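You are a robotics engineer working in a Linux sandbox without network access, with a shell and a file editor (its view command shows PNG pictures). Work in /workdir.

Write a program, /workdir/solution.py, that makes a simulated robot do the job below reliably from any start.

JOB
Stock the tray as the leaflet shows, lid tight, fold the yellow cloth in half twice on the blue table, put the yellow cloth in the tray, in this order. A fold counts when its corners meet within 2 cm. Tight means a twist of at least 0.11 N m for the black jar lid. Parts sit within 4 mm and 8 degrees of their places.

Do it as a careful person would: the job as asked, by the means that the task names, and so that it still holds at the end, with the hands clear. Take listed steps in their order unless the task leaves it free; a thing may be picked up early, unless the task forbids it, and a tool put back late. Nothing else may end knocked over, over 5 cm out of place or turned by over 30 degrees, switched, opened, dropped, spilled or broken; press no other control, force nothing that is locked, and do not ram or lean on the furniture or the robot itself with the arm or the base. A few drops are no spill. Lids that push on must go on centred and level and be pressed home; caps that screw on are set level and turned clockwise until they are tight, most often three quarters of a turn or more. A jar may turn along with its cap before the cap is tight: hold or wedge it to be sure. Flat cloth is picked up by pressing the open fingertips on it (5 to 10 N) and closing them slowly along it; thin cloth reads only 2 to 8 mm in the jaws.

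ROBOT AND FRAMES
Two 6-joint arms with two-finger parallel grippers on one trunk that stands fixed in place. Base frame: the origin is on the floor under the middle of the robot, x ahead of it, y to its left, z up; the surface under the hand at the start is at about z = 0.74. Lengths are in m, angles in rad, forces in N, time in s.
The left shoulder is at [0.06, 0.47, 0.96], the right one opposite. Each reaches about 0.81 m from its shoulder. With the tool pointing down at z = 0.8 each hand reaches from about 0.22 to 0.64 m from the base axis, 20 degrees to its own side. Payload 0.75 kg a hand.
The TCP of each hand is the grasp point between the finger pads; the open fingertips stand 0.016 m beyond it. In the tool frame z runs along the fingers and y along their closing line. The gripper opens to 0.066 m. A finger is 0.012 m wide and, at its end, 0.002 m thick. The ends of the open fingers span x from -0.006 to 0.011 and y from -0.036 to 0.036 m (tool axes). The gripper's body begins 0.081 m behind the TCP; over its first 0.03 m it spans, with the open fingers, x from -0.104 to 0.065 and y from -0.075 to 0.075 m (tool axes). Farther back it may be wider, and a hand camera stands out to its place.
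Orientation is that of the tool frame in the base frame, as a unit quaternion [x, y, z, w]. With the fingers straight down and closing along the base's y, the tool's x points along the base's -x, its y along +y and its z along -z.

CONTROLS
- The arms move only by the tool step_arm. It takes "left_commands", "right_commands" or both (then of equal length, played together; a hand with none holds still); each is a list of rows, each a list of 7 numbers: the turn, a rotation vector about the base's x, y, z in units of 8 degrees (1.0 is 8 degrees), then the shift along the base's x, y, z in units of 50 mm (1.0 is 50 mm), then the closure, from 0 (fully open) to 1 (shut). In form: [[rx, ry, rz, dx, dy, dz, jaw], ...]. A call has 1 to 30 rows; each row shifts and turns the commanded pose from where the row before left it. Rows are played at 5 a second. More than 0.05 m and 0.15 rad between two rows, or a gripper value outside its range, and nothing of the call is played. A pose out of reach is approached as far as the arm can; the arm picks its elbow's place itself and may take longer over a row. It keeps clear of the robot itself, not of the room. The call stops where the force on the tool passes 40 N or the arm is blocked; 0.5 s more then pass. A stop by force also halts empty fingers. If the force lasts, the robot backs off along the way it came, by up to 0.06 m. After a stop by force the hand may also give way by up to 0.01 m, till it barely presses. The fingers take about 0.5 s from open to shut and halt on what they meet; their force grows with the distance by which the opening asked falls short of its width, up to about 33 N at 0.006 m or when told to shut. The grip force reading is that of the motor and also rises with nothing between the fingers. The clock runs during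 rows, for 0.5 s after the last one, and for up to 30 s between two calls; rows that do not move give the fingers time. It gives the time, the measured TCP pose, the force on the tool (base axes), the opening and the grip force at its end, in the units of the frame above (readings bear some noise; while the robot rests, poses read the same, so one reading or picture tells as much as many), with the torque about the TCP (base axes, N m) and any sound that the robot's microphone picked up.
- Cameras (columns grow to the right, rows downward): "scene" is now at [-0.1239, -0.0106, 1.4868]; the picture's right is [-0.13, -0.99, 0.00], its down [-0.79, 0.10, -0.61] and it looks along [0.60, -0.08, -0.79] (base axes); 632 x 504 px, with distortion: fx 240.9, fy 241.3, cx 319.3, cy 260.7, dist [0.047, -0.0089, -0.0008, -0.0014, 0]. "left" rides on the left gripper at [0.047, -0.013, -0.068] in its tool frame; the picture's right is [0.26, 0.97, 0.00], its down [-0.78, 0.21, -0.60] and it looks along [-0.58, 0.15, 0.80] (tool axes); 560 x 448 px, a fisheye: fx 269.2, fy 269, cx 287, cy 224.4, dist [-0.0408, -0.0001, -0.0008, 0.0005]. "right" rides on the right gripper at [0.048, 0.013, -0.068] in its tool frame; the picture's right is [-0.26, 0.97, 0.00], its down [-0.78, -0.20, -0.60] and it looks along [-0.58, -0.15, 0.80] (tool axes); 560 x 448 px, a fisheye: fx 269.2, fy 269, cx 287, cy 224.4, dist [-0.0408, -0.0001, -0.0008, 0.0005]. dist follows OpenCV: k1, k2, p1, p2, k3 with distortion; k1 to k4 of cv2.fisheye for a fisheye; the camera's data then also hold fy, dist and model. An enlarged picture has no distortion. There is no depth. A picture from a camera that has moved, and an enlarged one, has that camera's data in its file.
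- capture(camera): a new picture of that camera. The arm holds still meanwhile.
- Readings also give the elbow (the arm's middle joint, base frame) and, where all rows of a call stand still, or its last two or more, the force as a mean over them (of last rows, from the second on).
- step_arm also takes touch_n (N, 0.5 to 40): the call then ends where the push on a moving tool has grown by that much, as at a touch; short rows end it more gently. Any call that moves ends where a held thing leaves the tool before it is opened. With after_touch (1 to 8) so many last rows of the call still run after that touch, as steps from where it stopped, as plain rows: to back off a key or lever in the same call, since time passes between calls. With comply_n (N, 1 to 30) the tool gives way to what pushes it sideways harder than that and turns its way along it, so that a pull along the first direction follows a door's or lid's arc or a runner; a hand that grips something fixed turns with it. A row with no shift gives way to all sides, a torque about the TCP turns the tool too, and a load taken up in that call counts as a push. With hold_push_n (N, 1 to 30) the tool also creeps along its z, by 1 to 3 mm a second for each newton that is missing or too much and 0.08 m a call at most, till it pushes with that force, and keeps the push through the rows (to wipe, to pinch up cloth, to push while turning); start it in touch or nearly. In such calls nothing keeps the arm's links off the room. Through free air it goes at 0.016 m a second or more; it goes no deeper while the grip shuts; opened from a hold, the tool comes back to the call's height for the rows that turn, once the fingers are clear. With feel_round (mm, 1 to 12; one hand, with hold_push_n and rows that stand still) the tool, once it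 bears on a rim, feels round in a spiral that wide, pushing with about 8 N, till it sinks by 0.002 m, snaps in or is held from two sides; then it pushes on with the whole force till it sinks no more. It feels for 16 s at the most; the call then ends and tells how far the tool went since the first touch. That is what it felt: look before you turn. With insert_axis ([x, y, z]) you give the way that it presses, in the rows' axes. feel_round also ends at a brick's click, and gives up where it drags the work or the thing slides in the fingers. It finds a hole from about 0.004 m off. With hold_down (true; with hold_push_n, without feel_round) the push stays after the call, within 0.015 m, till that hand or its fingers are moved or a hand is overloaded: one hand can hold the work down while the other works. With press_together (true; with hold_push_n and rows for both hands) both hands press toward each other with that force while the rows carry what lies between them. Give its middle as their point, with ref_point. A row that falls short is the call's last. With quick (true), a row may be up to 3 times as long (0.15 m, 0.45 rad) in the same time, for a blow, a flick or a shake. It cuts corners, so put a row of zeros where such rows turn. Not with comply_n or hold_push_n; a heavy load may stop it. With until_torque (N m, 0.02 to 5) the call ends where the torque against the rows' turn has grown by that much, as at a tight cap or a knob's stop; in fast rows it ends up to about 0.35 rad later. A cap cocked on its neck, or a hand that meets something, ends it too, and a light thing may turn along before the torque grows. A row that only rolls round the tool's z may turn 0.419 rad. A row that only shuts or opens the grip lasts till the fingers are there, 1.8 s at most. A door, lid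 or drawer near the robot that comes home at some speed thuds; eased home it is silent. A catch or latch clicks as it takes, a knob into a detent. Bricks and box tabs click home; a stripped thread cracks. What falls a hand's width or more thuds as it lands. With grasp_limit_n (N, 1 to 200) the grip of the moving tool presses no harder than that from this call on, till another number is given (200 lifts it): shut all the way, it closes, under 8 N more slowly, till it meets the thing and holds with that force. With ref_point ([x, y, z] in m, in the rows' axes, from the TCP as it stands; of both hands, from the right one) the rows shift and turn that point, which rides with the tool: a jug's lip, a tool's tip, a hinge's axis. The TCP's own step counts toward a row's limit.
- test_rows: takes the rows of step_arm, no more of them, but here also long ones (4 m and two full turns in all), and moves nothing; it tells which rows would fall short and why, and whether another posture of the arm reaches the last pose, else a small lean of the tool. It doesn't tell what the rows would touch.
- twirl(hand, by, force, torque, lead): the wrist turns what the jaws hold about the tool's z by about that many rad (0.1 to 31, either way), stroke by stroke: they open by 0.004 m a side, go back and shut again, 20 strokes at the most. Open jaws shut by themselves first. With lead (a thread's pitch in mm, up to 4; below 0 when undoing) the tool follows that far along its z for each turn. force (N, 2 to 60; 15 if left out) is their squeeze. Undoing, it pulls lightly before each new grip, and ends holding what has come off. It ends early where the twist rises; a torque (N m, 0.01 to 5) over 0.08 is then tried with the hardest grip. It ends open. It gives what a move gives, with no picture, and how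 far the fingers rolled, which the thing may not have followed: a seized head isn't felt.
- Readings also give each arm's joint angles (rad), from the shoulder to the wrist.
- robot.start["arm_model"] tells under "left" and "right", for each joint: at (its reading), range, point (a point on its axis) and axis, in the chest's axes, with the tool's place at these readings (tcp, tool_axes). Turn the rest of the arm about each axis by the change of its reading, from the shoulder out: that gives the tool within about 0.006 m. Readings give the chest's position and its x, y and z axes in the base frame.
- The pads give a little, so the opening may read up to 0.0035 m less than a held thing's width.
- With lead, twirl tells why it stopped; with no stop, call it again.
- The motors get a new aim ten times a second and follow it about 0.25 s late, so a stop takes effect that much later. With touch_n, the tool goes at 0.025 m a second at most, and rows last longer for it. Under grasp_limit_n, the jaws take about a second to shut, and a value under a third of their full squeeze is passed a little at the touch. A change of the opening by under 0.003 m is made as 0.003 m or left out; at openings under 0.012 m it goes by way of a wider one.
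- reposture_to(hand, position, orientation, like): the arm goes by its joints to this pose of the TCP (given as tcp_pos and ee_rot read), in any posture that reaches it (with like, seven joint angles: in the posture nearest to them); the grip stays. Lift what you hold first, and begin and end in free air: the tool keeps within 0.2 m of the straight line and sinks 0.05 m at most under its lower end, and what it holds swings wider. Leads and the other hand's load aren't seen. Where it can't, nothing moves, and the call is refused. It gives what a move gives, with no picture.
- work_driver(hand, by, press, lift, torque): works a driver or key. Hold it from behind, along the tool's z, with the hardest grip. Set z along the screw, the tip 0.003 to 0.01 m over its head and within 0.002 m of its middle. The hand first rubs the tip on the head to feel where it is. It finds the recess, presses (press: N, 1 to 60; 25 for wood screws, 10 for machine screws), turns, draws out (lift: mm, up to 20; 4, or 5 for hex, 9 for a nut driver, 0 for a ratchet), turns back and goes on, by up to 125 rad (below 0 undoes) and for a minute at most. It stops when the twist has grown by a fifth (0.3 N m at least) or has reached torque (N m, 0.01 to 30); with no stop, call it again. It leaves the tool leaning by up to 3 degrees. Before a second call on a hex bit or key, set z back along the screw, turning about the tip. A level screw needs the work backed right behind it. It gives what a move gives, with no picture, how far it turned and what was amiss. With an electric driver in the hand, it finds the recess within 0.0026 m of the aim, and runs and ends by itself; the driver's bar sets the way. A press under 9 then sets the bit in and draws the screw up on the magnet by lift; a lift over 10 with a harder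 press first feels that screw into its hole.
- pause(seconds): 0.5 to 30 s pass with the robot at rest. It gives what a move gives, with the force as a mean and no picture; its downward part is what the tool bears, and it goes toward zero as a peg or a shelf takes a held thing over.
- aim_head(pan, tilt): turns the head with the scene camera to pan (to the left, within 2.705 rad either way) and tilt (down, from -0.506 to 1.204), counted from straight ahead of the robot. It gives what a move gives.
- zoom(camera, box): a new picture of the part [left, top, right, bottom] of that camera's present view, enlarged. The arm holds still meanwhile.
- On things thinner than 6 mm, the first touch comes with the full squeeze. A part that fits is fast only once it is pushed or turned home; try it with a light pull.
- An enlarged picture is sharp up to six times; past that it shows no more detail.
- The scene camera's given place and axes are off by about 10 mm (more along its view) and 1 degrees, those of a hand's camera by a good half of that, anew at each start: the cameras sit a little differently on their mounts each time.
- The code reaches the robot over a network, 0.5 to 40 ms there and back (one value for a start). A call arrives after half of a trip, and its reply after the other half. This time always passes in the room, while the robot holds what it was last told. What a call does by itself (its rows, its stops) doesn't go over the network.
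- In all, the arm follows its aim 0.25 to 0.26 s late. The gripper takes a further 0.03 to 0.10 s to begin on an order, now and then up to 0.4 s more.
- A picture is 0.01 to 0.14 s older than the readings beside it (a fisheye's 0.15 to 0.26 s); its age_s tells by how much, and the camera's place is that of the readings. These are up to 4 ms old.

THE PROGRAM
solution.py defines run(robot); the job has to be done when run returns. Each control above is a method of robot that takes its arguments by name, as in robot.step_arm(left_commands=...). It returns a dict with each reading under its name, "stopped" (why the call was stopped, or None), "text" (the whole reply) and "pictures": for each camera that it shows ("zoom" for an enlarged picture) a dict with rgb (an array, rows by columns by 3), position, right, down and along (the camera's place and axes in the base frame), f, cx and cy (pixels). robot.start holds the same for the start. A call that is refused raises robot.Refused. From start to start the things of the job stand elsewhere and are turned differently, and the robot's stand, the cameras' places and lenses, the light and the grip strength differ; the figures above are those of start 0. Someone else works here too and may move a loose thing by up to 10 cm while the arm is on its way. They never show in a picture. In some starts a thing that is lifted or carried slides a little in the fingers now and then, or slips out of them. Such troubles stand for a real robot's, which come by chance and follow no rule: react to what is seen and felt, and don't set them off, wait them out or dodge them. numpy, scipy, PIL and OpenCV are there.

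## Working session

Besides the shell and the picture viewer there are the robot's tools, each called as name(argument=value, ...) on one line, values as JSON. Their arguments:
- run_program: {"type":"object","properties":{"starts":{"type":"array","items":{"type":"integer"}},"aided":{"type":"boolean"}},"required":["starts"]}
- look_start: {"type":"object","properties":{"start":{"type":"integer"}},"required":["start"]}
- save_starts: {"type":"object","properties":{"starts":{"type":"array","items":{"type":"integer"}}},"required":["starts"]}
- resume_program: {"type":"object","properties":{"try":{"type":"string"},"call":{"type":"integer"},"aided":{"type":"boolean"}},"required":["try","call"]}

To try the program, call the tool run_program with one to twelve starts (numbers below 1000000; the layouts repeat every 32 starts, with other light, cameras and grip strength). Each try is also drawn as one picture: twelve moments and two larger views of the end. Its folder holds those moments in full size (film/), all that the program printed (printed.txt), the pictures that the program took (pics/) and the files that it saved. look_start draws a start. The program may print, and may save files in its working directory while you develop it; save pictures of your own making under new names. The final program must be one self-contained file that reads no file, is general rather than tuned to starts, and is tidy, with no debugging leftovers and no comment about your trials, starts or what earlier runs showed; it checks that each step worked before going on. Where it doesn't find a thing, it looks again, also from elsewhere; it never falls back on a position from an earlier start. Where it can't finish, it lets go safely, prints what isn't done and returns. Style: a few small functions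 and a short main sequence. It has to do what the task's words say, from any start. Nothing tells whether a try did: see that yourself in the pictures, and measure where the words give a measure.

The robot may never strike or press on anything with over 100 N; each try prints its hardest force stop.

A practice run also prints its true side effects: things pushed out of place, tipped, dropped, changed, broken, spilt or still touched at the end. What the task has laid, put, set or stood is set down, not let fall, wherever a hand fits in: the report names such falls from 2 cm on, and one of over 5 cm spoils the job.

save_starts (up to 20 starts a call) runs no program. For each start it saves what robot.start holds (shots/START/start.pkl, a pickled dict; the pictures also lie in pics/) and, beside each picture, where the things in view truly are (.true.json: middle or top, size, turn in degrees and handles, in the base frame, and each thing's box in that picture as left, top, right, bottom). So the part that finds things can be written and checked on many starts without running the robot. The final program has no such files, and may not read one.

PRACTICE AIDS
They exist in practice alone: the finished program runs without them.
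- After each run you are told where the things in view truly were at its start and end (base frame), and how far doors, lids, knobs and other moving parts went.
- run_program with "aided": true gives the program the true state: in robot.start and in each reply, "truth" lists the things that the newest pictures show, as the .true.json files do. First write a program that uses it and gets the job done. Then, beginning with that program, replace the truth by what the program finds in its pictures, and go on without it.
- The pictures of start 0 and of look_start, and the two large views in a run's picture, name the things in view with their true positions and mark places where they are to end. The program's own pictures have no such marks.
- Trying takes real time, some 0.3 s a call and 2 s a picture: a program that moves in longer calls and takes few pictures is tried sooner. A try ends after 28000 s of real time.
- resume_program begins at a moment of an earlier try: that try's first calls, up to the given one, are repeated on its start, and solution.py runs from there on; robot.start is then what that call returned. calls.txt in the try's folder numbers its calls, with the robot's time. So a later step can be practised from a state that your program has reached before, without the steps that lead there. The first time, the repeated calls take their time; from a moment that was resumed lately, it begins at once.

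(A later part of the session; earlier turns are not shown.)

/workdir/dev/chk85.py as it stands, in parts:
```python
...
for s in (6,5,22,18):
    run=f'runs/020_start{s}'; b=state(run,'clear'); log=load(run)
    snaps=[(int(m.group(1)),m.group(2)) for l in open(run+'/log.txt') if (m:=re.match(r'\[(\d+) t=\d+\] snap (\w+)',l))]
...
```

```bash
cd /workdir && cat src/60_bench.py && cat src/70_stock.py
```

```text
# ---------------------------------------------------------------- the bench: calibration and map

LEAFLET_UP = np.array([0.55, 0, 1])  # the slope of the leaflet's face


def looking(wrist, target, heading):
    """Tool pose with the wrist at a given place and the hand camera turned to the target."""
    pose = tool(wrist, heading)
    for _ in range(3):
        have, want = pose[:3, :3] @ unit((-0.35, 0, 0.94)), unit(target - apply(pose, (0.047, 0, 0.132)))
        pose = nudged(pose, np.r_[0, 0, 0, np.cross(have, want)])
    return pose @ frame((0, 0, 0.2))


class Bench:
    """The robot at its table: both arms, the head camera and the tray, in one calibrated frame."""

    # wrist places and headings from which each hand camera looks at the tray to calibrate its arm
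    SIGHTS = {"right": [((0.23, -0.40, 1.12), 10), ((0.23, -0.16, 1.04), 10), ((0.23, -0.16, 1.04), 90),
                        ((0.50, -0.18, 1.06), 90), ((0.50, -0.18, 1.11), -60), ((0.51, -0.40, 1.06), -30)],
              "left": [((0.30, 0.20, 1.14), 10), ((0.21, -0.05, 1.06), 10), ((0.21, -0.06, 1.02), -95),
                       ((0.39, 0.02, 1.06), -125), ((0.46, 0.10, 1.06), 10), ((0.48, 0.20, 1.06), -40)]}

    def __init__(self, robot):
        self.robot = robot
        self.left, self.right = self.arms = Arm(robot, "left"), Arm(robot, "right")
        self.head, self.correction, self.tray = None, np.eye(4), None
        self.bounds, self.desk, self.leaflet, self.heap = None, None, None, np.zeros((0, 3))
        self.parts = make_parts()
        self.loose = list(self.parts)

    def park(self, *arms):
        """Take the hands up and aside, out of the head camera's way."""
        for arm in arms or self.arms:
            home = tool((0.3, 0.45 * arm.sign, 1.06))
            if length(gap(arm.pose, home)) > 0.05:
                arm.move(raised(arm.pose, max(TABLE + 0.17 - arm.pose[2, 3], 0)), home, speed=0.24)

    def look(self, centre=None, radius=0.1):
        """A head picture: the whole view, or enlarged to a ball of this radius."""
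        if centre is None:
            self.head = self.robot.capture(camera="scene")["pictures"]["scene"]
            return View(self.head, self.correction)
        whole = View(self.head, self.correction)
        size = np.array(whole.rgb.shape[1::-1])
        depth = (centre - whole.eye) @ whole.pose[:3, 2]
        half = size * np.clip(self.head["f"] * radius / depth / size[1], 1 / 14, 0.49)
        middle = np.clip(whole.project(centre), half, size - half)
        box = [int(round(v)) for v in np.r_[middle - half, middle + half]]
        return View(self.robot.zoom(camera="scene", box=box)["pictures"]["zoom"], self.correction)

    def find_tray(self):
        """Find the tray, and by it the true pose of the head camera over the table."""
        for pan, tilt in ((0.0, 0.88), (-0.35, 0.8), (0.35, 0.95)):
            self.robot.aim_head(pan=pan, tilt=tilt)
            self.tray = Tray(rough_tray(self.look()))
            view = self.look(self.tray.pose[:3, 3], 0.19)
            x, share = fit_shape([view], self.tray, lambda x: [view.pose @ inv(nudged(view.pose, x)) @ self.tray.pose],
                                 [0.03] * 6, reaches=(24, 12, 8, 5, 3, 2))
            trace("head", np.round(x * ([1e3] * 3 + [57] * 3), 1), share)  #DEV
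            if share[0] > 0.5:
                self.correction = nudged(view.pose, x) @ inv(view.pose)
                return
        raise Trouble("the tray was not found")

    def track_tray(self):
        """Follow the tray if it has been moved; gives the picture of it."""
        for attempt in range(2):
            start = rough_tray(self.look()) if attempt else self.tray.pose
            view = self.look(start[:3, 3], 0.19)
            x, share = fit_shape([view], self.tray, lambda x: [nudged(start, np.r_[x[:2], 0, 0, 0, x[2]])],
                                 [0.02, 0.02, 0.05], reaches=(12, 8, 5, 3, 2))
            move = nudged(start, np.r_[x[:2], 0, 0, 0, x[2]]) @ inv(self.tray.pose)
            trace("tray", share, np.round(x * 1000, 1))  #DEV
            if share[0] > 0.45:
                if length(apply(move, self.tray.hole("stick")) - self.tray.hole("stick")) > 0.002:
                    for thing in [self.tray] + [part for part in self.parts if part not in self.loose]:
                        thing.pose = move @ thing.pose
                break
        return view

    def calibrate(self):
        """Fit the arms' errors and the tray's place to hand pictures of the tray."""
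        views, first = [], self.tray.pose
        for arm in self.arms:
            for wrist, heading in self.SIGHTS[arm.side]:
                arm.move(looking(wrist, apply(first, (0.03, 0, 0.02)), heading), speed=0.24)
                views.append((arm, arm.look()))
            self.park(arm)
        self.fit(views)

    def fit(self, views):
        first = self.tray.pose

        def parts(x):
            return {self.left: x[:18], self.right: x[18:36]}, nudged(first, np.r_[x[36:38], 0, 0, 0, x[38]])

        def place(x):
            errors, tray = parts(x)
            return [inv(arm.camera_correction(view.q, errors[arm])) @ tray for arm, view in views]

        x, shares = fit_shape([view for _, view in views], self.tray, place, np.r_[ARM_SPREAD, ARM_SPREAD, 0.02, 0.02, 0.03],
                              reaches=(45, 30, 20, 12, 8, 5, 3, 2))
        errors, self.tray.pose = parts(x)
        self.left.error, self.right.error = errors[self.left], errors[self.right]
        self.correction = self.tray.pose @ inv(first) @ self.correction
        trace("calibrated", np.round(shares, 2), self.tray.pose[:3, 3], np.degrees(turn_of(self.tray.pose)))  #DEV
        for arm in self.arms: trace(arm.side, np.round(np.degrees(arm.error[:6]), 2), np.round(arm.error[6:] * 1000, 1))  #DEV
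        if np.median(shares.reshape(2, -1), 1).min() < 0.55:
            raise Trouble("the hand cameras could not make out the tray")

    def map_table(self):
        """Find the blue table's bounds and the face of the leaflet that stands on it."""
        view, grid = self.look(), plane_grid((0.1, -0.8), (1.1, 0.8), 0.005, TABLE)
        pixels = view.project(grid)
        blue = (sample(view.likeness("table"), pixels) > 0.3) & view.contains(pixels)
        blue = grid[largest(blue) > 0]
        self.bounds = ConvexHull(blue[:, :2]).equations
        along = frame(turn=np.radians(wrapped(4 * cv2.minAreaRect(np.float32(blue[:, :2]))[2]) / 4) * UP)
        self.desk = along @ frame((np.percentile(apply(inv(along), blue)[:, 0], 0.5), 0, TABLE))
        trace("desk", self.desk[:3, 3], np.degrees(turn_of(self.desk)[2]))  #DEV
        view = self.look(apply(self.tray.pose, (0.2, 0.2, 0.05)), 0.25)
        places = plane_grid(*apply(self.tray.pose, [(0.1, 0, 0), (0.3, 0.5, 0)])[:, :2], 0.005, TABLE).reshape(-1, 3)
        white, along = view.likeness("white"), np.linspace(0.01, 0.1, 8)[:, None]
        face = np.r_[along * (0, -2, 0) + 0.006 * LEAFLET_UP, along * LEAFLET_UP + (0, -0.006, 0)]
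        beside = np.r_[along * (0, -2, 0) - (0.008, 0, 0), along * LEAFLET_UP + (0, 0.008, 0)]
        best = (-np.inf, None)
        for turn in (frame(turn=np.radians(yaw) * UP) for yaw in range(-12, 13, 2)):
            on, off = (sample(white, view.project(places[:, None] + apply(turn, p))).mean(1) for p in (face, beside))
            best = max(best, ((on - off).max(), shifted(turn, places[(on - off).argmax()])), key=lambda b: b[0])
        trace("leaflet", best[0], best[1][:3, 3], np.degrees(turn_of(best[1])[2]))  #DEV
        self.leaflet = apply(best[1], [(0, -y, 0) + z * LEAFLET_UP for y in np.linspace(0, 0.42, 29)
                                       for z in np.linspace(0, 0.265, 20)])

    def on_table(self, points, margin=0.0):
        return (np.asarray(points)[..., :2] @ self.bounds[:, :2].T + self.bounds[:, 2]).max(-1) < -margin

    def spot(self, x, y, z=0.0):
        """The place x behind the table's near edge, y to the left of the tray and z over the table."""
        return apply(self.desk, (x, y + apply(inv(self.desk), self.tray.surface(0.02))[:, 1].max(), z))

    def table_places(self, step, margin=0.0):
        """Places on the table that the tray and the leaflet leave free."""
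        places = plane_grid((0.15, -0.6), (0.85, 0.7), step, TABLE).reshape(-1, 3)
        places = places[self.on_table(places, margin) & ~self.tray.covers(places, margin)]
        return places[cKDTree(self.leaflet[:, :2]).query(places[:, :2])[0] > 0.012 + margin]

    def overlook(self):
        """Pictures of the table and the tray, the head's first, each with the places to search in it."""
        self.park()
        tray_view = self.track_tray()
        on_table, on_tray = self.table_places(0.004, 0.004), self.tray.surface(0.004)
        yield self.look(apply(self.tray.pose, (0.05, 0.33, 0.02)), 0.36), on_table
        yield tray_view, on_tray[on_tray[:, 2] < TABLE + 0.01]
        yield tray_view, on_tray[on_tray[:, 2] > TABLE + 0.01]
        for arm, y in ((self.left, 0.4), (self.right, 0.15), (self.left, 0.2)):
            target = apply(self.tray.pose, (0, y, 0))
            self.travel(arm, looking(target + 0.38 * UP + 0.12 * unit(arm.shoulder - target), target,
                                     bearing(target - arm.shoulder)))
            view = arm.look()
            self.park(arm)
            yield view, on_table

    def survey(self, wanted):
        """Map the cloth and the loose parts anew, looking from elsewhere too until the wanted part is found."""
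        for i, (view, places) in enumerate(self.overlook()):
            if i == 0:
                grid = plane_grid((0.15, -0.6), (0.85, 0.7), 0.01, TABLE + 0.01)
                cloth = (sample(view.likeness("cloth"), view.project(grid)) > 0.3) & self.on_table(grid)
                depth = cv2.distanceTransform(largest(cloth & ~self.tray.covers(grid, 0.03)), cv2.DIST_L2, 3)
                self.heap = (grid + np.minimum(0.012 * depth, 0.055)[..., None] * UP)[depth > 0]
            for part in self.loose if i == 0 else [wanted]:
                pose = part.search(view, places)
                part.pose = part.pose if pose is None and part is not wanted else pose
            if wanted.pose is not None:
                return
        raise Trouble(f"the {wanted.name} was not found")

    def obstacles(self, but=None):
        parts = [apply(part.pose, part.surface()[0]) for part in self.parts if part is not but and part.pose is not None]
        return np.concatenate([self.tray.surface(), self.leaflet, self.heap, *parts])

    def travel(self, arm, goal, load=None):
        """Go to the goal over whatever is in the way. `load` is a carried part and its pose in the tool."""
        things = self.obstacles(load and load[0])
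        tree = cKDTree(things)
        carried = apply(load[1], load[0].surface(0.01)[0]) if load else np.zeros((1, 3))
        start, level = arm.pose, max(arm.pose[2, 3], goal[2, 3])
        for lift in np.arange(0, 0.25, 0.02):
            ends = [arm.within_reach(raised(pose, level + lift - pose[2, 3])) for pose in (start, goal)]
            way = arm.swing(*ends)
            if all(clearance(pose, arm.width, things) > 0.015 and tree.query(apply(pose, carried))[0].min() > 0.018
                   and pose[2, 3] > level - 0.02 for pose in way):
                break
        return arm.move(*way, goal, speed=0.24)


def clearance(pose, width, things):
    """How far the hand is from these points, and its body from the table."""
    return min(hand_distance(apply(inv(pose), things), width).min(), apply(pose, BODY)[:, 2].min() - TABLE - 0.008)


# ---------------------------------------------------------------- stocking the tray

DEPTH = 0.02  # of the holes
LID_RESTS = 0.047  # how high on the jar the loose lid rests
PLAY = 0.016  # how much wider than a part the fingers open


def opening(part, play=PLAY):
    return min(2 * part.girth(part.grip) + play, OPEN)


def effort(arm, pose, width, things):
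    """The cost of working at this pose: infinite where the arm cannot get or the hand does not fit."""
    if arm.stretch(pose) > REACH:
        return np.inf
    room = min(clearance(raised(pose, up), width, things) for up in (0, 0.03))
    if room < 0.003:
        return np.inf
    return arm.strain(pose) + 0.1 * arm.strain(arm.within_reach(raised(pose, 0.06))) + 0.01 / min(room, 0.02)


def holds(part, pose):
    """Ways to take the part at this pose: (lean, tool pose) for the fingers round its gripping height."""
    if pose[2, 2] > 0.5:
        ways = [(lean, heading) for lean in (0, 10, 20, 30, 36, 42) for heading in range(0, 360, 15)]
    else:
        ways = [(lean, bearing(pose[:3, 2]) + flip) for lean in (-40, -35, -28, -20, 0, 15, 30, 50) for flip in (0, 180)]
    return [(lean, tool(apply(pose, UP * part.grip), heading, lean) @ frame(-PINCH)) for lean, heading in ways]


def best_placing(arm, part, held, goals, things):
    """The cheapest of the goal poses for a part with this pose in the tool: (cost, tool pose)."""
    poses = [goal @ inv(held) for goal in goals]
    return min(((effort(arm, pose, opening(part, 0.008), things), pose) for pose in poses), key=lambda p: p[0])


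def best_move(bench, arm, part, pose, goals):
    """The cheapest way for an arm to take the part at `pose` to one of the goals: (cost, tool pose to take it)."""
    things, best, placings = bench.obstacles(part), (np.inf, None), {}
    for lean, hand in holds(part, pose):
        cost = effort(arm, hand, opening(part), things) + abs(lean) / 15
        if cost < best[0]:
            key = lean if pose[2, 2] > 0.5 else hand.tobytes()
            if key not in placings:
                placings[key] = best_placing(arm, part, inv(hand) @ pose, goals, things)[0]
            best = min(best, (cost + placings[key], hand), key=lambda b: b[0])
    return best


def spins(pose):
    return [pose @ frame(turn=np.radians(spin) * UP) for spin in range(0, 360, 15)]


def seat(bench, part):
    """The part's pose when it is in its place."""
    if part.name == "lid":
        return frame(bench.tray.hole("jar") + (LID_RESTS - DEPTH) * UP)
    return frame(bench.tray.hole(part.name) - DEPTH * UP)


def resting(part, spot, heading=None):
    stance = part.stance(heading)
    return shifted(stance, spot - apply(stance, UP * part.height / 2) * [1, 1, 0])


def plan(bench, part):
    """Arm, tool pose to take the part, and where to set it down on the way; None if it can go to its seat."""
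    right, seats = bench.right, spins(seat(bench, part))
    cost, hand = best_move(bench, right, part, part.pose, seats)
    best = (cost, right, hand, None)
    spots = bench.table_places(0.02, 0.05)
    room = cKDTree(bench.obstacles(part)[:, :2]).query(spots[:, :2])[0]
    far = np.max([length(spots - arm.shoulder) for arm in bench.arms], 0)
    for tried, spot in enumerate(spots[np.argsort(far - 2 * np.minimum(room, 0.07))[:12]]):
        if best[0] < 6 + 2 * tried:
            break
        upright = resting(part, spot)
        stops = [(best_move(bench, right, part, upright, seats)[0] + 2, upright)]
        for heading in range(-135, 181, 45) if part.pose[2, 2] < 0.5 else ():
            pose = resting(part, spot, heading)
            stops.append((2 + min(best_move(bench, right, part, pose, seats)[0],
                                  best_move(bench, right, part, pose, spins(upright))[0] / 4 + stops[0][0]), pose))
        for later, pose in sorted(stops, key=lambda stop: stop[0]):
            for arm in bench.arms if later < best[0] else ():
                now, hand = best_move(bench, arm, part, part.pose, spins(pose))
                best = min(best, (later + now / 4, arm, hand, pose), key=lambda b: b[0])
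    trace("cost", cost, best[0])  #DEV
    if best[0] == np.inf:
        raise Trouble(f"no hand can get at the {part.name}")
    return best[1:]


def take(bench, arm, part, hand):
    """Grip the part, checking by the hand's camera that it is still there; gives its pose in the tool."""
    held = inv(hand) @ part.pose
    top = apply(part.pose, part.surface()[0])[:, 2].max()
    arm.closure = 1 - opening(part) / OPEN
    bench.travel(arm, arm.within_reach(raised(hand, top + 0.04 - hand[2, 3])))
    for height in (0.012, 0):
        pose, share = part.refine([arm.look()], part.pose, reach=0.008)
        trace("take", part.name, round(share, 2), np.round(gap(part.pose, pose)[:3] * 1000, 1), np.round(gap(pose @ inv(held), arm.pose) * 1000, 1))  #DEV
        if share < 0.5 or not arm.lower(raised(pose @ inv(held), height)):
            break
        part.pose = pose
    else:
        held = inv(arm.pose) @ part.pose
        held[1, 3] -= apply(held, UP * part.grip)[1]
        if abs(arm.grip(0, 5) - 2 * part.girth(part.grip) + 0.001) < 0.004:
            return held
    let_go(arm, part)
    return None


def let_go(arm, part):
    arm.grip(opening(part, 0.01))
    arm.move(raised(arm.pose, 0.02), speed=0.08)
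    arm.move(arm.within_reach(raised(arm.pose, 0.05)))


def sight_held(bench, arm, part, held):
    """The part's pose in the tool as the hand's and the head's cameras show it now."""
    hand = arm.pose
    views = [arm.look(), bench.look(apply(hand @ held, UP * part.height / 2), 0.05)]
    views[1].hand, views[1].width = hand, arm.width
    pose, share = part.refine(views, hand @ held, [0.004, 0.001, 0.004, 0.015, 0.15, 0.015], hand)
    trace("held", part.name, round(share, 2), np.round(gap(held, inv(hand) @ pose) * ([1e3] * 3 + [57] * 3), 1))  #DEV
    keep("held", (part.name, pose, [(v.pose, v.hand) for v in views], bench.tray.pose))  #DEV
    return inv(hand) @ pose if share > 0.35 else held


def put(bench, arm, part, held, stop):
    """Carry the part to the stop, or without one to its seat, and lower it there; gives whether it got there."""
    goal = seat(bench, part) if stop is None else stop
    rim = 0 if stop is not None else 0.004 if part.name == "lid" else DEPTH
    hand = best_placing(arm, part, held, spins(goal), bench.obstacles(part))[1]
    arm.move(raised(arm.pose, 0.02), speed=0.1)
    bench.travel(arm, arm.within_reach(raised(hand, rim + 0.035)), (part, held))
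    for _ in range(4):
        arm.lower(raised(hand, rim + 0.014))
        if arm.width < part.girth(part.grip):
            return False
        held = sight_held(bench, arm, part, held)
        hand = min((pose @ inv(held) for pose in spins(goal)), key=lambda pose: length(gap(hand, pose)))
        arm.lower(raised(hand, rim + 0.002))
        if not arm.lower(hand) and rim:
            arm.press(4, feel_round=4)
        part.pose = arm.pose @ held
        trace("put", part.name, np.round(gap(hand, arm.pose) * 1000, 1))  #DEV
        if part.pose[2, 3] - goal[2, 3] < max(rim / 2, 0.004):
            arm.ease()
            return True
        arm.move(raised(hand, rim + 0.025), speed=0.1)
    return False


def stock(bench, part):
    """Bring a part to its place, by way of a free spot if the right hand cannot take it there at once."""
    for _ in range(9):
        bench.survey(part)
        arm, hand, stop = plan(bench, part)
        trace("plan", part.name, arm.side, hand[:3, 3], np.round(hand[:3, 2], 2), None if stop is None else (stop[:3, 3], stop[:3, 2]))  #DEV
        held = take(bench, arm, part, hand)
        if held is None:
            continue
        done = put(bench, arm, part, held, stop)
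        let_go(arm, part)
        if done and stop is None:
            part.pose = seat(bench, part)
            bench.loose.remove(part)
            return
    raise Trouble(f"the {part.name} could not be brought to its place")


def stroke(bench, arm, lid):
    """Tool poses of the longest clockwise turn that the hand can give the lid, leaning as little as it can."""
    things, best = bench.obstacles(lid), []
    for lean in (0, 8, 16, 24, 32):
        poses = []
        for heading in range(170, -180, -10):
            pose = tool(apply(lid.pose, UP * lid.grip), heading, lean) @ frame(-PINCH * [0, 0, 1])
            fits = arm.strain(pose) < np.inf and clearance(pose, OPEN, things) > 0.002
            poses = poses + [pose] if fits else []
            best = max(best, poses, key=len)
        if len(best) > 9:
            break
    return best[max(len(best) // 2 - 9, 0):][:19]


def tighten(bench, lid):
    """Turn the lid stroke by stroke, pressing the jar fast in its hole, until the twist has risen enough."""
    arm, turned, idle = bench.right, 0, None
    while turned < 1500:
        poses = stroke(bench, arm, lid)
        turned += 10 * len(poses)
        if take(bench, arm, lid, poses[0]) is None:
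            bench.park()
            bench.track_tray()
            lid.pose = seat(bench, lid)
            continue
        force = 6 if idle is None else 22 if turned < 900 else 27
        arm.press(force)
        axis = frame(lid.pose[:3, 3])
        turns = [axis @ frame(turn=np.radians(-10 * k) * UP) @ inv(axis) @ arm.pose for k in range(1, len(poses))]
        arm.press(force, arm.rows(turns, [1] * len(turns)) + arm.rest(3), until_torque=0.45)
        twist = arm.reply["right_ft_torque"][2]
        trace("twist", turned, len(poses), twist); report('white tester jar', 'black jar lid')  #DEV
        arm.ease()
        let_go(arm, lid)
        idle = min(twist, 0.08) if idle is None else idle
        if turned > 300 and twist - idle > 0.16:
            return
    raise Trouble("the lid did not get tight")
```

```bash
cd /workdir && cat dev/harness.py exp/stock.py src/40_tray.py src/20_view.py dev/brief.py dev/snapn.py build.py
```

```text
import pickle, time, os, sys, traceback
np.set_printoptions(precision=4, suppress=True, linewidth=200)
REC = None
def trace(*a):
    if REC: REC.log(*a)
    elif os.environ.get('TRACE'): print(*a)
def keep(name, thing):
    if REC: pickle.dump(thing, open(f'{REC.n:04d}_{name}.pkl', 'wb'))
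def draw(name, image):
    if REC: cv2.imwrite(f'{REC.n:04d}_{name}.png', np.uint8(np.clip(image, 0, 255))[..., ::-1])
def truth(name):
    return REC.truth.get(name)
class Rec:
    def __init__(s, robot):
        global REC
        REC = s; s.truth = {}
        s._r = robot; s.Refused = robot.Refused; s.start = robot.start; s.n = 0; s.t0 = time.time()
        s.f = open('log.pkl', 'wb'); s.txt = open('log.txt', 'w'); s._dump('start', {}, robot.start); s.last = robot.start
    def _dump(s, name, kw, r):
        q = {k: v for k, v in r.items() if k != 'pictures'}
        q['pictures'] = {k: {a: b for a, b in v.items() if a != 'rgb'} for k, v in r.get('pictures', {}).items()}
        for k, v in r.get('pictures', {}).items(): cv2.imwrite(f'p{s.n:04d}_{k}.png', np.asarray(v['rgb'])[..., ::-1], [cv2.IMWRITE_PNG_COMPRESSION, 1])
        for t in r.get('truth', None) or []: s.truth[t['name']] = t
        pickle.dump((s.n, name, kw, q), s.f); s.f.flush()
    def log(s, *a):
        print(f'[{s.n} t={s.last.get("time", 0):.0f}]', *a, file=s.txt, flush=True)
    def __getattr__(s, name):
        fn = getattr(s._r, name)
        def call(**kw):
            r = fn(**kw); s.n += 1; s._dump(name, kw, r)
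            if 'time' in r: s.last = r
            return r
        return call

def checkpoint(b, name):
    import copy
    robot = b.robot; b.robot = None
    for a in b.arms: a.robot = None; a.reply = {k: v for k, v in a.reply.items() if k != 'pictures'}
    head = b.head; b.head = dict(head, rgb=np.zeros(np.shape(head['rgb']), np.uint8))
    import zlib
    plain = lambda o: dict(o.__dict__)
    state = dict(plain(b), arms=None, left=plain(b.left), right=plain(b.right), tray=b.tray.pose, parts=[p.pose for p in b.parts], loose=[p.name for p in b.loose], truth=REC.truth)
    open(f'{REC.n:04d}_{name}.state', 'wb').write(zlib.compress(pickle.dumps(state)))
    b.robot = robot; b.head = head
    for a in b.arms: a.robot = robot
def restore(robot, blob):
    import zlib, base64
    state = pickle.loads(zlib.decompress(base64.b64decode(blob) if isinstance(blob, str) else blob))
    b = Bench.__new__(Bench); b.__dict__.update(state); b.robot = robot
    if REC: REC.truth = {**state['truth'], **REC.truth}
    for side in ('left', 'right'):
        a = Arm.__new__(Arm); a.__dict__.update(state[side]); a.robot = robot; setattr(b, side, a)
    b.arms = (b.left, b.right); b.tray = Tray(state['tray']); b.parts = make_parts()
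    for p, pose in zip(b.parts, state['parts']): p.pose = pose
    b.loose = [p for p in b.parts if p.name in state['loose']]
    return b
def report(*names):
    for n in names or ('white tester jar','black jar lid','tester spray','orange roll-on','massage stick','wooden tray'):
        t=truth(n)
        if t: trace('truth',{k:v for k,v in t.items() if k not in('box','size','foot_top_z')})
def cloth_truth(arm=None):
    t=truth('yellow cloth')
    if not t: return None
    return np.array(t['own_corners']).round(3).tolist(), t['lies_open']
def gaps():
    c=np.array(truth('yellow cloth')['own_corners']); return [round(1000*length(c[i]-c[j])) for i,j in ((0,1),(1,2),(2,3),(3,0),(0,2),(1,3))]
def snap(b,name,outline=None):
    if not REC: return
    if outline and name=='spread': v=outline.view
    elif name=='end': v=b.look(apply(b.tray.pose,(-0.03,0,0)),0.13)
    elif name in('fold1','fold2'): v=b.look(outline.centre,0.16 if name=='fold1' else 0.11)
    else: v=b.look(b.spot(0.18,0.1 if name!='hang' else -0.1,0.08 if name in('hang','lay') else 0),0.3 if name=='lay' else 0.22)
    t=truth('yellow cloth')
    if name=='spread' and b.robot.last['time']>VARIANT.get('limit',380): raise Trouble('practice time is up')
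    trace('snap',name,cloth_truth(),gaps(),[(a.side,fingertips(a).round(3),a.width) for a in b.arms if holding(a)])
    img=np.uint8(v.rgb).copy(); px=lambda p:tuple(int(round(u)) for u in v.project(p))
    if outline and name=='spread':
        for p in outline.points[::4]: cv2.circle(img,px(p),0,(255,0,255),-1)
        for tip in outline.tips():
            cv2.circle(img,px(tip.at),4,(255,0,0) if tip.doubt<1.5 else (0,0,0),1); cv2.putText(img,f'{tip.doubt:.1f}',px(tip.at-unit(tip.sides.sum(0))*0.015),0,0.5,(255,255,255),1,cv2.LINE_AA)
    for k,c in enumerate(t['own_corners'] if t else []):
        cv2.circle(img,px(c),2,(0,255,0),-1); cv2.putText(img,f'{k}',px(np.add(c,(-0.015,0.0,0))),0,0.55,(0,255,0),1,cv2.LINE_AA)
    cv2.putText(img,f'{REC.n} {name} {t["lies_open"]} {[g for g in gaps() if g<100] if name not in ("spread","lay") else ""}',(3,20),0,0.7,(255,255,255),2,cv2.LINE_AA)
    draw('snap',img)
def clear_table(b):
    b.survey(b.parts[0]); b.heap=b.heap
    for part in sorted([p for p in b.parts if p.pose is not None],key=lambda p:-p.height*(p.pose[2,2]>0.5)):
        things=b.obstacles(part)
        c,arm,hand=min(((effort(a,h,opening(part),things)+abs(l)/15,a,h) for a in b.arms for l,h in holds(part,part.pose)[::2]),key=lambda c:c[0])
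        if c==np.inf: continue
        other=b.left if arm is b.right else b.right; b.park(other)
        arm.closure=1-opening(part,0.025)/OPEN
        b.travel(arm,arm.within_reach(raised(hand,0.07))); arm.move(raised(hand,0.02),hand); arm.grip(0,3)
        arm.move(arm.within_reach(raised(hand,0.12)),tool((b.desk[0,3]-0.045,0.15*arm.sign,0.87),bearing(-hand[:3,0])),speed=0.24); arm.grip(OPEN,2)
        part.pose=None
    b.loose=[]; b.heap=np.zeros((0,3))
def resumed(robot):
    t,call,closure,blob=min(STATES,key=lambda s:abs(s[0]-robot.start['time']))
    robot=Rec(robot); robot.n=call; b=restore(robot,blob)
    for a in b.arms: a.reply=robot.start; a.closure=closure.get(a.side,a.closure)
    return b
def screw_test(b):
    arm,lid=b.right,b.parts[1]
    poses=stroke(b,arm,lid); trace('stroke',len(poses),poses[0][:3,2],poses[-1][:3,2])
    arm.closure=1-opening(lid)/OPEN
    b.travel(arm,raised(poses[0],0.035))
    for k in range(int(60/len(poses))+1):
        arm.lower(poses[0]); arm.grip(0,4)
        arm.press(5 if k==0 else 15)
        for i in range(1,len(poses),3):
            dz=arm.pose[2,3]-poses[0][2,3]
            arm.press(5 if k==0 else 15,arm.rows([raised(p,dz) for p in poses[i:i+3]],speed=0.2)[0])
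        b.look(b.tray.hole('jar'),0.05); report('white tester jar','black jar lid')
        arm.grip(opening(lid))
        arm.move(*[raised(p,0.012) for p in poses[::-1]],speed=0.24)
    let_go(arm,lid)
def run(robot):
    robot=Rec(robot); b=Bench(robot)
    b.park(); b.find_tray(); b.calibrate(); b.map_table()
    checkpoint(b,'cal')
    try:
        for p in b.parts:
            stock(b,p); checkpoint(b,p.name)
            if p.name=='lid': screw_test(b)
    except Trouble as e: print(e)
    b.park(); b.look(b.tray.hole('spray'),0.12); report(); checkpoint(b,'end')
# ---------------------------------------------------------------- the tray

class Tray:
    """The tray's shape: origin under its middle, the rack of holes towards +x."""

    HALF, HEIGHT, RACK = np.array([0.154, 0.12]), 0.03, 0.086
    WELL, FLOOR = np.array([-0.034, 0.0]), 0.006  # middle and height of the open compartment's floor
    HOLES = {"jar": (0.080, 0.023), "spray": (0.010, 0.016), "roll-on": (-0.043, 0.0108), "stick": (-0.092, 0.0089)}

    def __init__(self, pose):
        self.pose = pose

    def hole(self, name):
        return apply(self.pose, (0.12, self.HOLES[name][0], self.HEIGHT))

    def edges(self, eye, reach):
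        """Points, tangents, wood-side normals and pixel bias of the outline and, for a close fit, the rims."""
        parts, (x, y), rack = [], self.HALF, self.RACK

        def line(start, end, z, bias=0.0):
            points = np.linspace((*start, z), (*end, z), int(length(np.subtract(end, start)) / 0.006))[1:-1]
            inward = np.cross(UP, unit(points[-1] - points[0]))
            return points, np.tile(inward, (len(points), 1)), np.full(len(points), bias)

        corners = [(rack, -y), (x, -y), (x, y), (rack, y), (-x, y), (-x, -y), (rack, -y)]
        for i, ends in enumerate(zip(corners, corners[1:])):
            points, inward, bias = line(*ends, self.HEIGHT)
            ahead = (eye - points[0]) @ inward[0]
            if ahead < -0.01:
                parts.append((points * [1, 1, 0], 0 * inward + UP, bias))
            if i < 3 and (ahead > 0 or reach < 9):
                parts.append((points, inward, bias))
            elif ahead > 0.01:  # a wall with a rounded top
                outward = unit(np.cross(np.cross(inward[0], UP), eye - points[0]))
                parts.append((points + 0.003 * (inward - UP + outward * np.sign(outward[2])), inward, bias))
        if reach < 9:
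            parts.append(line((rack - 3e-4, y), (rack - 3e-4, -y), self.HEIGHT, 1.2))
            for centre, radius in self.HOLES.values():
                out = np.array([towards(a) for a in np.linspace(0, 360, int(radius * 1500), endpoint=False)])
                parts.append(((0.12, centre, self.HEIGHT) + radius * out, out, np.full(len(out), -0.3)))
        points, inward, bias, along = (np.concatenate(a) for a in zip(*[
            (p, n, b, np.gradient(p, axis=0)) for p, n, b in parts]))
        return points, unit(along), inward, bias

    @staticmethod
    def contrast(colours, edges, reach):
        red, blue = colours[..., 0], colours[..., 2]
        wood = red - 0.7 * blue if reach < 9 else 100 * (red - blue) / (red + blue + 20)
        return wood[:, 2:] - wood[:, :-2]

    def surface(self, step=0.007):
        points = plane_grid(-self.HALF, self.HALF + 1e-6, step, self.HEIGHT).reshape(-1, 3)
        points[np.abs(points[:, :2] - self.WELL).max(1) < 0.112, 2] = self.FLOOR
        return apply(self.pose, points)

    def covers(self, points, margin=0.0):
        return np.all(np.abs(apply(inv(self.pose), points)[..., :2]) < self.HALF + margin, axis=-1)


def rough_tray(view):
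    """Where the picture best shows a wooden rectangle with four dark holes on blue."""
    grid = plane_grid((0.1, -0.7), (0.9, 0.7), 0.003, TABLE + Tray.HEIGHT)
    rgb = sample(view.rgb, view.project(grid))
    wood = np.clip((rgb[..., 0] - rgb[..., 2]) / (rgb.sum(-1) + 10) * 6, -1, 1).astype(np.float32)
    dark = np.log(blur(rgb[..., 0], 6) + 5) - np.log(blur(rgb[..., 0], 1) + 5)
    patch = plane_grid((-0.21, -0.21), (0.2101, 0.2101), 0.003, 0)
    best = (-np.inf, None)
    for yaw in np.radians(np.arange(-45, 46, 3)):
        local = apply(frame(turn=-yaw * UP), patch)[..., :2]
        outside = (np.abs(local) - Tray.HALF).max(-1)
        outline = (outside < 0) * (outside > -0.03) / 1.0 - (outside > 0) * (outside < 0.03) / 1.0
        holes = sum(length(local - (0.12, y)) < radius for y, radius in Tray.HOLES.values()) / 1.0
        score = sum(cv2.matchTemplate(image, np.float32(mask / np.abs(mask).sum()), cv2.TM_CCORR)
                    for image, mask in ((wood, outline), (dark, holes)))
        i, j = np.unravel_index(score.argmax(), score.shape)
        if score[i, j] > best[0]:
            best = (score[i, j], frame((*grid[i + 70, j + 70, :2], TABLE), yaw * UP))
    return best[1]


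# ---------------------------------------------------------------- pictures

COLOURS = {"table": (90, 130, 165), "white": (190, 203, 198), "balm": (220, 240, 125), "green": (67, 135, 93),
           "lime": (95, 215, 102), "brown": (56, 53, 55), "label": (38, 87, 170), "orange": (190, 114, 67),
           "wood": (92, 61, 48), "black": (51, 55, 58), "cloth": (205, 180, 75)}


def stated_pose(picture):
    pose = frame(picture["position"])
    axes = np.array([picture["right"], picture["down"], picture["along"]]).T
    pose[:3, :3] = Rotation.from_matrix(axes).as_matrix()
    return pose


class View:
    """A picture together with the corrected pose of its camera."""

    def __init__(self, picture, correction, hand=None, width=0.0):
        self.picture, self.hand, self.width = picture, hand, width
        self.rgb = np.asarray(picture["rgb"], np.float32)
        self.smooth = blur(self.rgb, 0.9)
        self.pose = correction @ stated_pose(picture)
        self.eye, self.maps = self.pose[:3, 3], {}

    def likeness(self, name):
        """How much each pixel looks like a colour, from 0 to 1, in the light that the blue table shows."""
        if name not in self.maps:
            blue = self.rgb[self.rgb[..., 2] > 1.3 * self.rgb[..., 0] + 10]
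            light = np.median(blue, 0) / COLOURS["table"] if len(blue) > 2000 else 1
            have, want = self.smooth / light + 15, np.add(COLOURS[name], 15)
            tint = length(have / have.sum(-1, keepdims=True) - want / want.sum())
            shade = np.log(have.sum(-1) / want.sum())
            self.maps[name] = np.float32(np.exp(-(tint / 0.08) ** 2 - (shade / 0.8) ** 2))
        return self.maps[name]

    def project(self, points):
        p = self.picture
        x, y, z = np.moveaxis((np.asarray(points, float) - self.eye) @ self.pose[:3, :3], -1, 0)
        k = p.get("dist")
        if p.get("model") == "fisheye":
            r = np.hypot(x, y) + 1e-12
            angle = np.arctan2(r, z)
            scale = angle * np.polyval([k[3], k[2], k[1], k[0], 1], angle ** 2) / r
            a, b = x * scale, y * scale
        else:
            a, b = x / np.maximum(z, 1e-3), y / np.maximum(z, 1e-3)
            if k is not None:
                r2 = np.minimum(a * a + b * b, 3.0)
                scale = np.polyval([k[4], k[1], k[0], 1], r2)
                a, b = (a * scale + 2 * k[2] * a * b + k[3] * (r2 + 2 * a * a),
                        b * scale + 2 * k[3] * a * b + k[2] * (r2 + 2 * b * b))
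        return np.stack([p["cx"] + p["f"] * a, p["cy"] + p.get("fy", p["f"]) * b], -1)

    def contains(self, pixels):
        size = np.array(self.rgb.shape[1::-1])
        inside = np.all((pixels > 2) & (pixels < size - 3), axis=-1)
        if self.picture.get("model") == "fisheye":
            inside &= length(pixels - size / 2) < 0.49 * size[0]
        return inside

    def hidden(self, points):
        """Which of these points lie behind the fingers of the hand that goes with this view."""
        if self.hand is None:
            return np.zeros(np.shape(points)[:-1], bool)
        points, eye = apply(inv(self.hand), points), apply(inv(self.hand), self.eye)
        ray = unit(points - eye)[..., None, :]
        near = np.maximum(-ray @ eye - 0.075, 0.03)
        steps = np.minimum(near + np.arange(0, 0.11, 0.004), length(points - eye)[..., None])
        return hand_distance(eye + ray * steps[..., None], self.width).min(-1) < 0.0015


def sample(image, pixels):
    """Bilinear values of an image at an array of pixel positions."""
    count = pixels[..., 0].size
    flat = np.zeros((-count % 1024 + count, 2), np.float32)
    flat[:count] = pixels.reshape(-1, 2)
    values = cv2.remap(image, flat.reshape(-1, 1024, 2), None, cv2.INTER_LINEAR, borderMode=cv2.BORDER_REPLICATE)
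    return values.reshape(len(flat), -1)[:count].reshape(pixels.shape[:-1] + image.shape[2:])


def blur(image, sigma):
    return cv2.GaussianBlur(np.asarray(image, np.float32), (0, 0), sigma)


def largest(mask):
    """The largest patch of a mask, without specks and threads."""
    count, labels, stats, _ = cv2.connectedComponentsWithStats(cv2.morphologyEx(np.uint8(mask), cv2.MORPH_OPEN, np.ones((3, 3))))
    return np.uint8(labels == 1 + stats[1:, cv2.CC_STAT_AREA].argmax() if count > 1 else labels)


def plane_grid(low, high, step, z):
    xs, ys = (np.arange(a, b, step) for a, b in zip(low, high))
    return np.stack(np.meshgrid(xs, ys, [z], indexing="ij"), -1)[:, :, 0]


def edge_pixels(view, edges, pose):
    """Picture positions and inward normals of a shape's edge points."""
    points, along, inward = edges[:3]
    at, ahead, inside = (view.project(apply(pose, points + 1e-4 * d)) for d in (0, along, inward))
    normal = unit((ahead - at)[:, ::-1] * [1, -1])
    return at, normal * np.sign(((inside - at) * normal).sum(1))[:, None]


def find_edges(view, shape, pose, reach):
    """For each edge point of the shape, the best matching picture edge within `reach` pixels."""
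    edges = shape.edges(apply(inv(pose), view.eye), reach)
    at, normal = edge_pixels(view, edges, pose)
    steps = np.arange(-reach - 1, reach + 1.01, 0.5)
    strength = shape.contrast(sample(view.smooth, at[:, None] + steps[:, None] * normal[:, None]), edges, reach)
    steps = steps[1:-1]
    best = (strength * np.exp(-0.3 * (steps / reach) ** 2)).argmax(1)
    inner = np.clip(best, 1, len(steps) - 2)
    before, peak, after = (strength[np.arange(len(at)), inner + d] for d in (-1, 0, 1))
    offset = steps[inner] + 0.5 * np.clip((after - before) / np.maximum(2 * (2 * peak - before - after), 1e-3), -1, 1)
    seen = view.contains(at) & ~view.hidden(apply(pose, edges[0]))
    found = seen & (best == inner) & (peak > 4)
    targets = at + (offset - edges[3])[:, None] * normal
    return edges[0][found], targets[found], normal[found], seen.sum()


def fit_shape(views, shape, place, spread, x=None, reaches=(8, 5, 3, 2)):
    """Fit x so that the shape at the poses place(x), one for each view, lies on the pictures' edges.

    Gives x and, for each view, the share of the shape's visible edges that match.
    """
    x = np.zeros(len(spread)) if x is None else x
    for reach in reaches:
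        matches = [find_edges(view, shape, pose, reach) for view, pose in zip(views, place(x))]

        def misses(x):
            return [((view.project(apply(pose, points)) - targets) * normals).sum(1)
                    for view, pose, (points, targets, normals, _) in zip(views, place(x), matches)]

        noise = max(1.0, reach / 2)
        x = solve(lambda x: np.concatenate(misses(x)) / noise, x, spread, 3, 0.5)[0]
    return x, np.array([(np.abs(miss) < 1.2).sum() / max(match[3], 30) for miss, match in zip(misses(x), matches)])


import sys,re,glob
run=sys.argv[1]
for s in sys.argv[2:]:
    out=[]
    for l in open(f'/workdir/runs/{run}_start{s}/log.txt'):
        m=re.match(r'\[(\d+) t=(\d+)\] (\w+) ?(.*)',l)
        if not m: continue
        n,t,k,r=m.groups()
        if k=='variant': out.append(r)
        if k=='step': out.append(f'\n  {n} t{t} step {r}:')
        if k=='pinch': out.append(r[0].upper()+re.search(r'width (\S+)',r).group(1)[3:])
        if k=='snap':
            name=r.split(' (')[0][:10]
            o=re.search(r'\]\], ([\d.]+)\) (\[[^\]]*\])',r)
            if name=='spread': out.append(f'open {o.group(1)}')
            elif name!='lay': out.append(('\n  ' if name!='held' else '')+f'{n} {name} {o.group(1)} {o.group(2)}')
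        if k=='chord': out.append('['+re.sub(r'array|np.float64|\s+|(?<=\.\d\d)\d+',lambda m:' ' if m.group(0).isspace() else '',r)+']')
        if k in('trailing','end','trouble','apart'): out.append(f'<{k} {r}>')
    print(s,' '.join(out))
import sys,glob,cv2,numpy as np,re
# snapn.py run cols scale names(comma) starts...
run,cols,scale,names=sys.argv[1],int(sys.argv[2]),float(sys.argv[3]),sys.argv[4].split(','); imgs=[]
for s in sys.argv[5:]:
    s,_,rng=s.partition(':'); lo,hi=map(int,rng.split('-')) if rng else (0,1e9)
    d=f'/workdir/runs/{run}_start{s}'
    for l in open(d+'/log.txt'):
        m=re.match(r'\[(\d+) t=(\d+)\] snap (\w+)',l)
        if m and m.group(3) in names and lo<=int(m.group(1))<=hi:
            i=cv2.imread(f'{d}/{int(m.group(1)):04d}_snap.png'); i=cv2.resize(i,None,fx=scale,fy=scale,interpolation=cv2.INTER_AREA); cv2.putText(i,s,(4,i.shape[0]-6),0,0.7,(0,255,255),2); imgs.append(i)
h=max(i.shape[0] for i in imgs); w=max(i.shape[1] for i in imgs); out=np.zeros((h*-(-len(imgs)//cols),w*cols,3),np.uint8)
for k,i in enumerate(imgs): out[k//cols*h:k//cols*h+i.shape[0],k%cols*w:k%cols*w+i.shape[1]]=i
cv2.imwrite('/tmp/m.png',out); print(out.shape,len(imgs))
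"""joins src/*.py; `python3 build.py` gives the final program, `python3 build.py exp/x.py` a practice program"""
import sys,glob,re
text=''.join(open(f).read() for f in sorted(glob.glob('/workdir/src/*.py')))
if len(sys.argv)>1:
    text+='\n\n'+open('/workdir/dev/harness.py').read()+'\n\n'+open(sys.argv[1]).read()
    if len(sys.argv)>2:
        import base64,pickle
        states=[]
        for a in sys.argv[2:]:
            folder,calls=a.split(':'); calls=[int(c) for c in calls.split(',')]
            for call in calls:
                st=[f for f in sorted(glob.glob(f'/workdir/runs/{folder}/*.state')) if int(f.split('/')[-1][:4])<=call][-1]
                f=open(f'/workdir/runs/{folder}/log.pkl','rb'); closure={}
                while True:
                    try: n,name,kw,q=pickle.load(f)
                    except EOFError: break
                    if n>call: break
                    for side in('left','right'):
                        if side+'_commands' in kw: closure[side]=kw[side+'_commands'][-1][6]
                    if 'time' in q: t=q['time']
                states.append((t,call,closure,base64.b64encode(open(st,'rb').read()).decode()))
        text+='\nSTATES=%r\n'%states
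    open('/workdir/solution.py','w').write(text)
    open('/workdir/dev/sol.py','w').write(text)
else:
    text=''.join(l for l in text.splitlines(True) if not l.rstrip().endswith('#DEV')).rstrip()+'\n'
    open('/workdir/solution.py','w').write(text)
compile(text,'solution.py','exec')
```

```bash
cd /workdir && python3 dev/snapn.py 022 6 0.5 held,fold1,fold2,hang,end 0 7 9 18 22 && sed -n '/def second_fold/,$p' dev/old85b.txt
```

```text
(1008, 1896, 3) 20
def second_fold(bench):
    arm = bench.right
    bench.park()
    outline = see_cloth(bench, 2)
    snap(bench, "fold1", outline)  #DEV
    end = outline.end(-bench.desk[:3, 1])
    turn = wrapped(bearing(-bench.desk[:3, 0]) - bearing(end.pose[:3, 0]))
    trace("end", round(end.width, 3), round(end.flaw, 3), round(bearing(end.pose[:3, 0])), round(outline.share, 3))  #DEV
    if not pinch(bench, arm, outline.spot(apply(end.pose, (0, -VARIANT["off"], 0)), end.pose[:3, 0]), 2, turn):
        raise Trouble("no hold")
    lay_out(bench, {arm: 0.11 + aside(bench)}, {arm: heading_of(arm, turn)}, SIDE - BITES[2])
    if not fold_back(bench, [arm], 2):
        raise Trouble("second fold rejected")


def stow(bench):
    arm = bench.right
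    bench.park()
    outline = see_cloth(bench, 4)
    snap(bench, "fold2", outline)  #DEV
    end = outline.end(bench.desk[:3, 0])
    trace("end", round(end.width, 3), round(end.flaw, 3), round(bearing(end.pose[:3, 0])), round(outline.share, 3))  #DEV
    if not pinch(bench, arm, outline.spot(end.pose[:3, 3], end.pose[:3, 0]), 4):
        raise Trouble("no hold")
    heading = {arm: heading_of(arm, wrapped(bearing(bench.tray.pose[:3, 0]) - bearing(end.pose[:3, 0])))}
    well, start = bench.tray.pose @ frame((*Tray.WELL, Tray.FLOOR)), fingertips(arm) - 0.04 * end.pose[:3, 0]
    guide({arm: [level(start, 0.1), level(start, 0.19), apply(well, (-0.075, 0, 0.18))]}, heading, 0.12)
    snap(bench, "hang")  #DEV
    guide({arm: [apply(well, (x, 0, z)) for x, z in ((-0.075, 0.13), (-0.01, 0.075), (0.035, 0.015))]}, heading, 0.08)
    release(arm)
```

View /tmp/m.png

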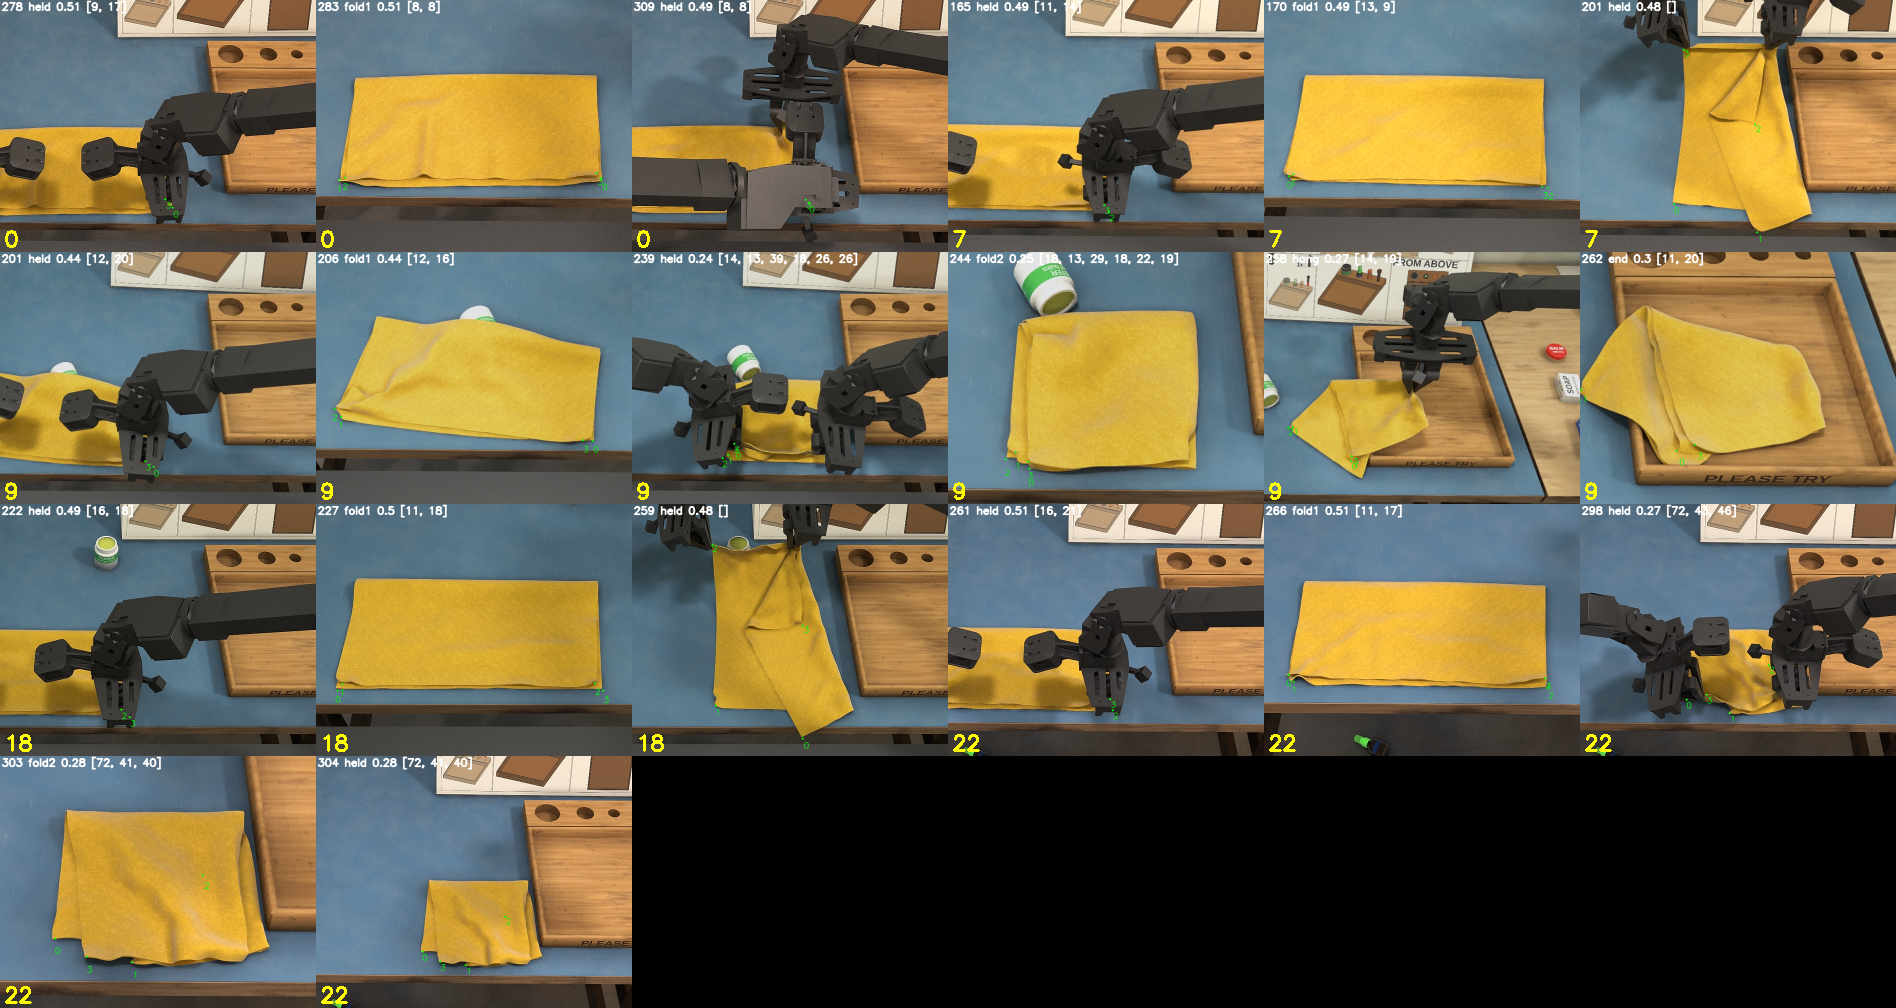

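```bash
cd /workdir && ls runs | grep ^020 | tr '\n' ' '; python3 dev/snapn.py 020 6 0.5 fold2,hang,end $(ls runs | grep '^020_start[0-9]*$' | sed 's/020_start//')
```

```text
020_start0 020_start1 020_start18 020_start2 020_start22 020_start3 020_start4 020_start5 020_start6 020_start7 020_start8 020_start9 (1260, 1896, 3) 25
```

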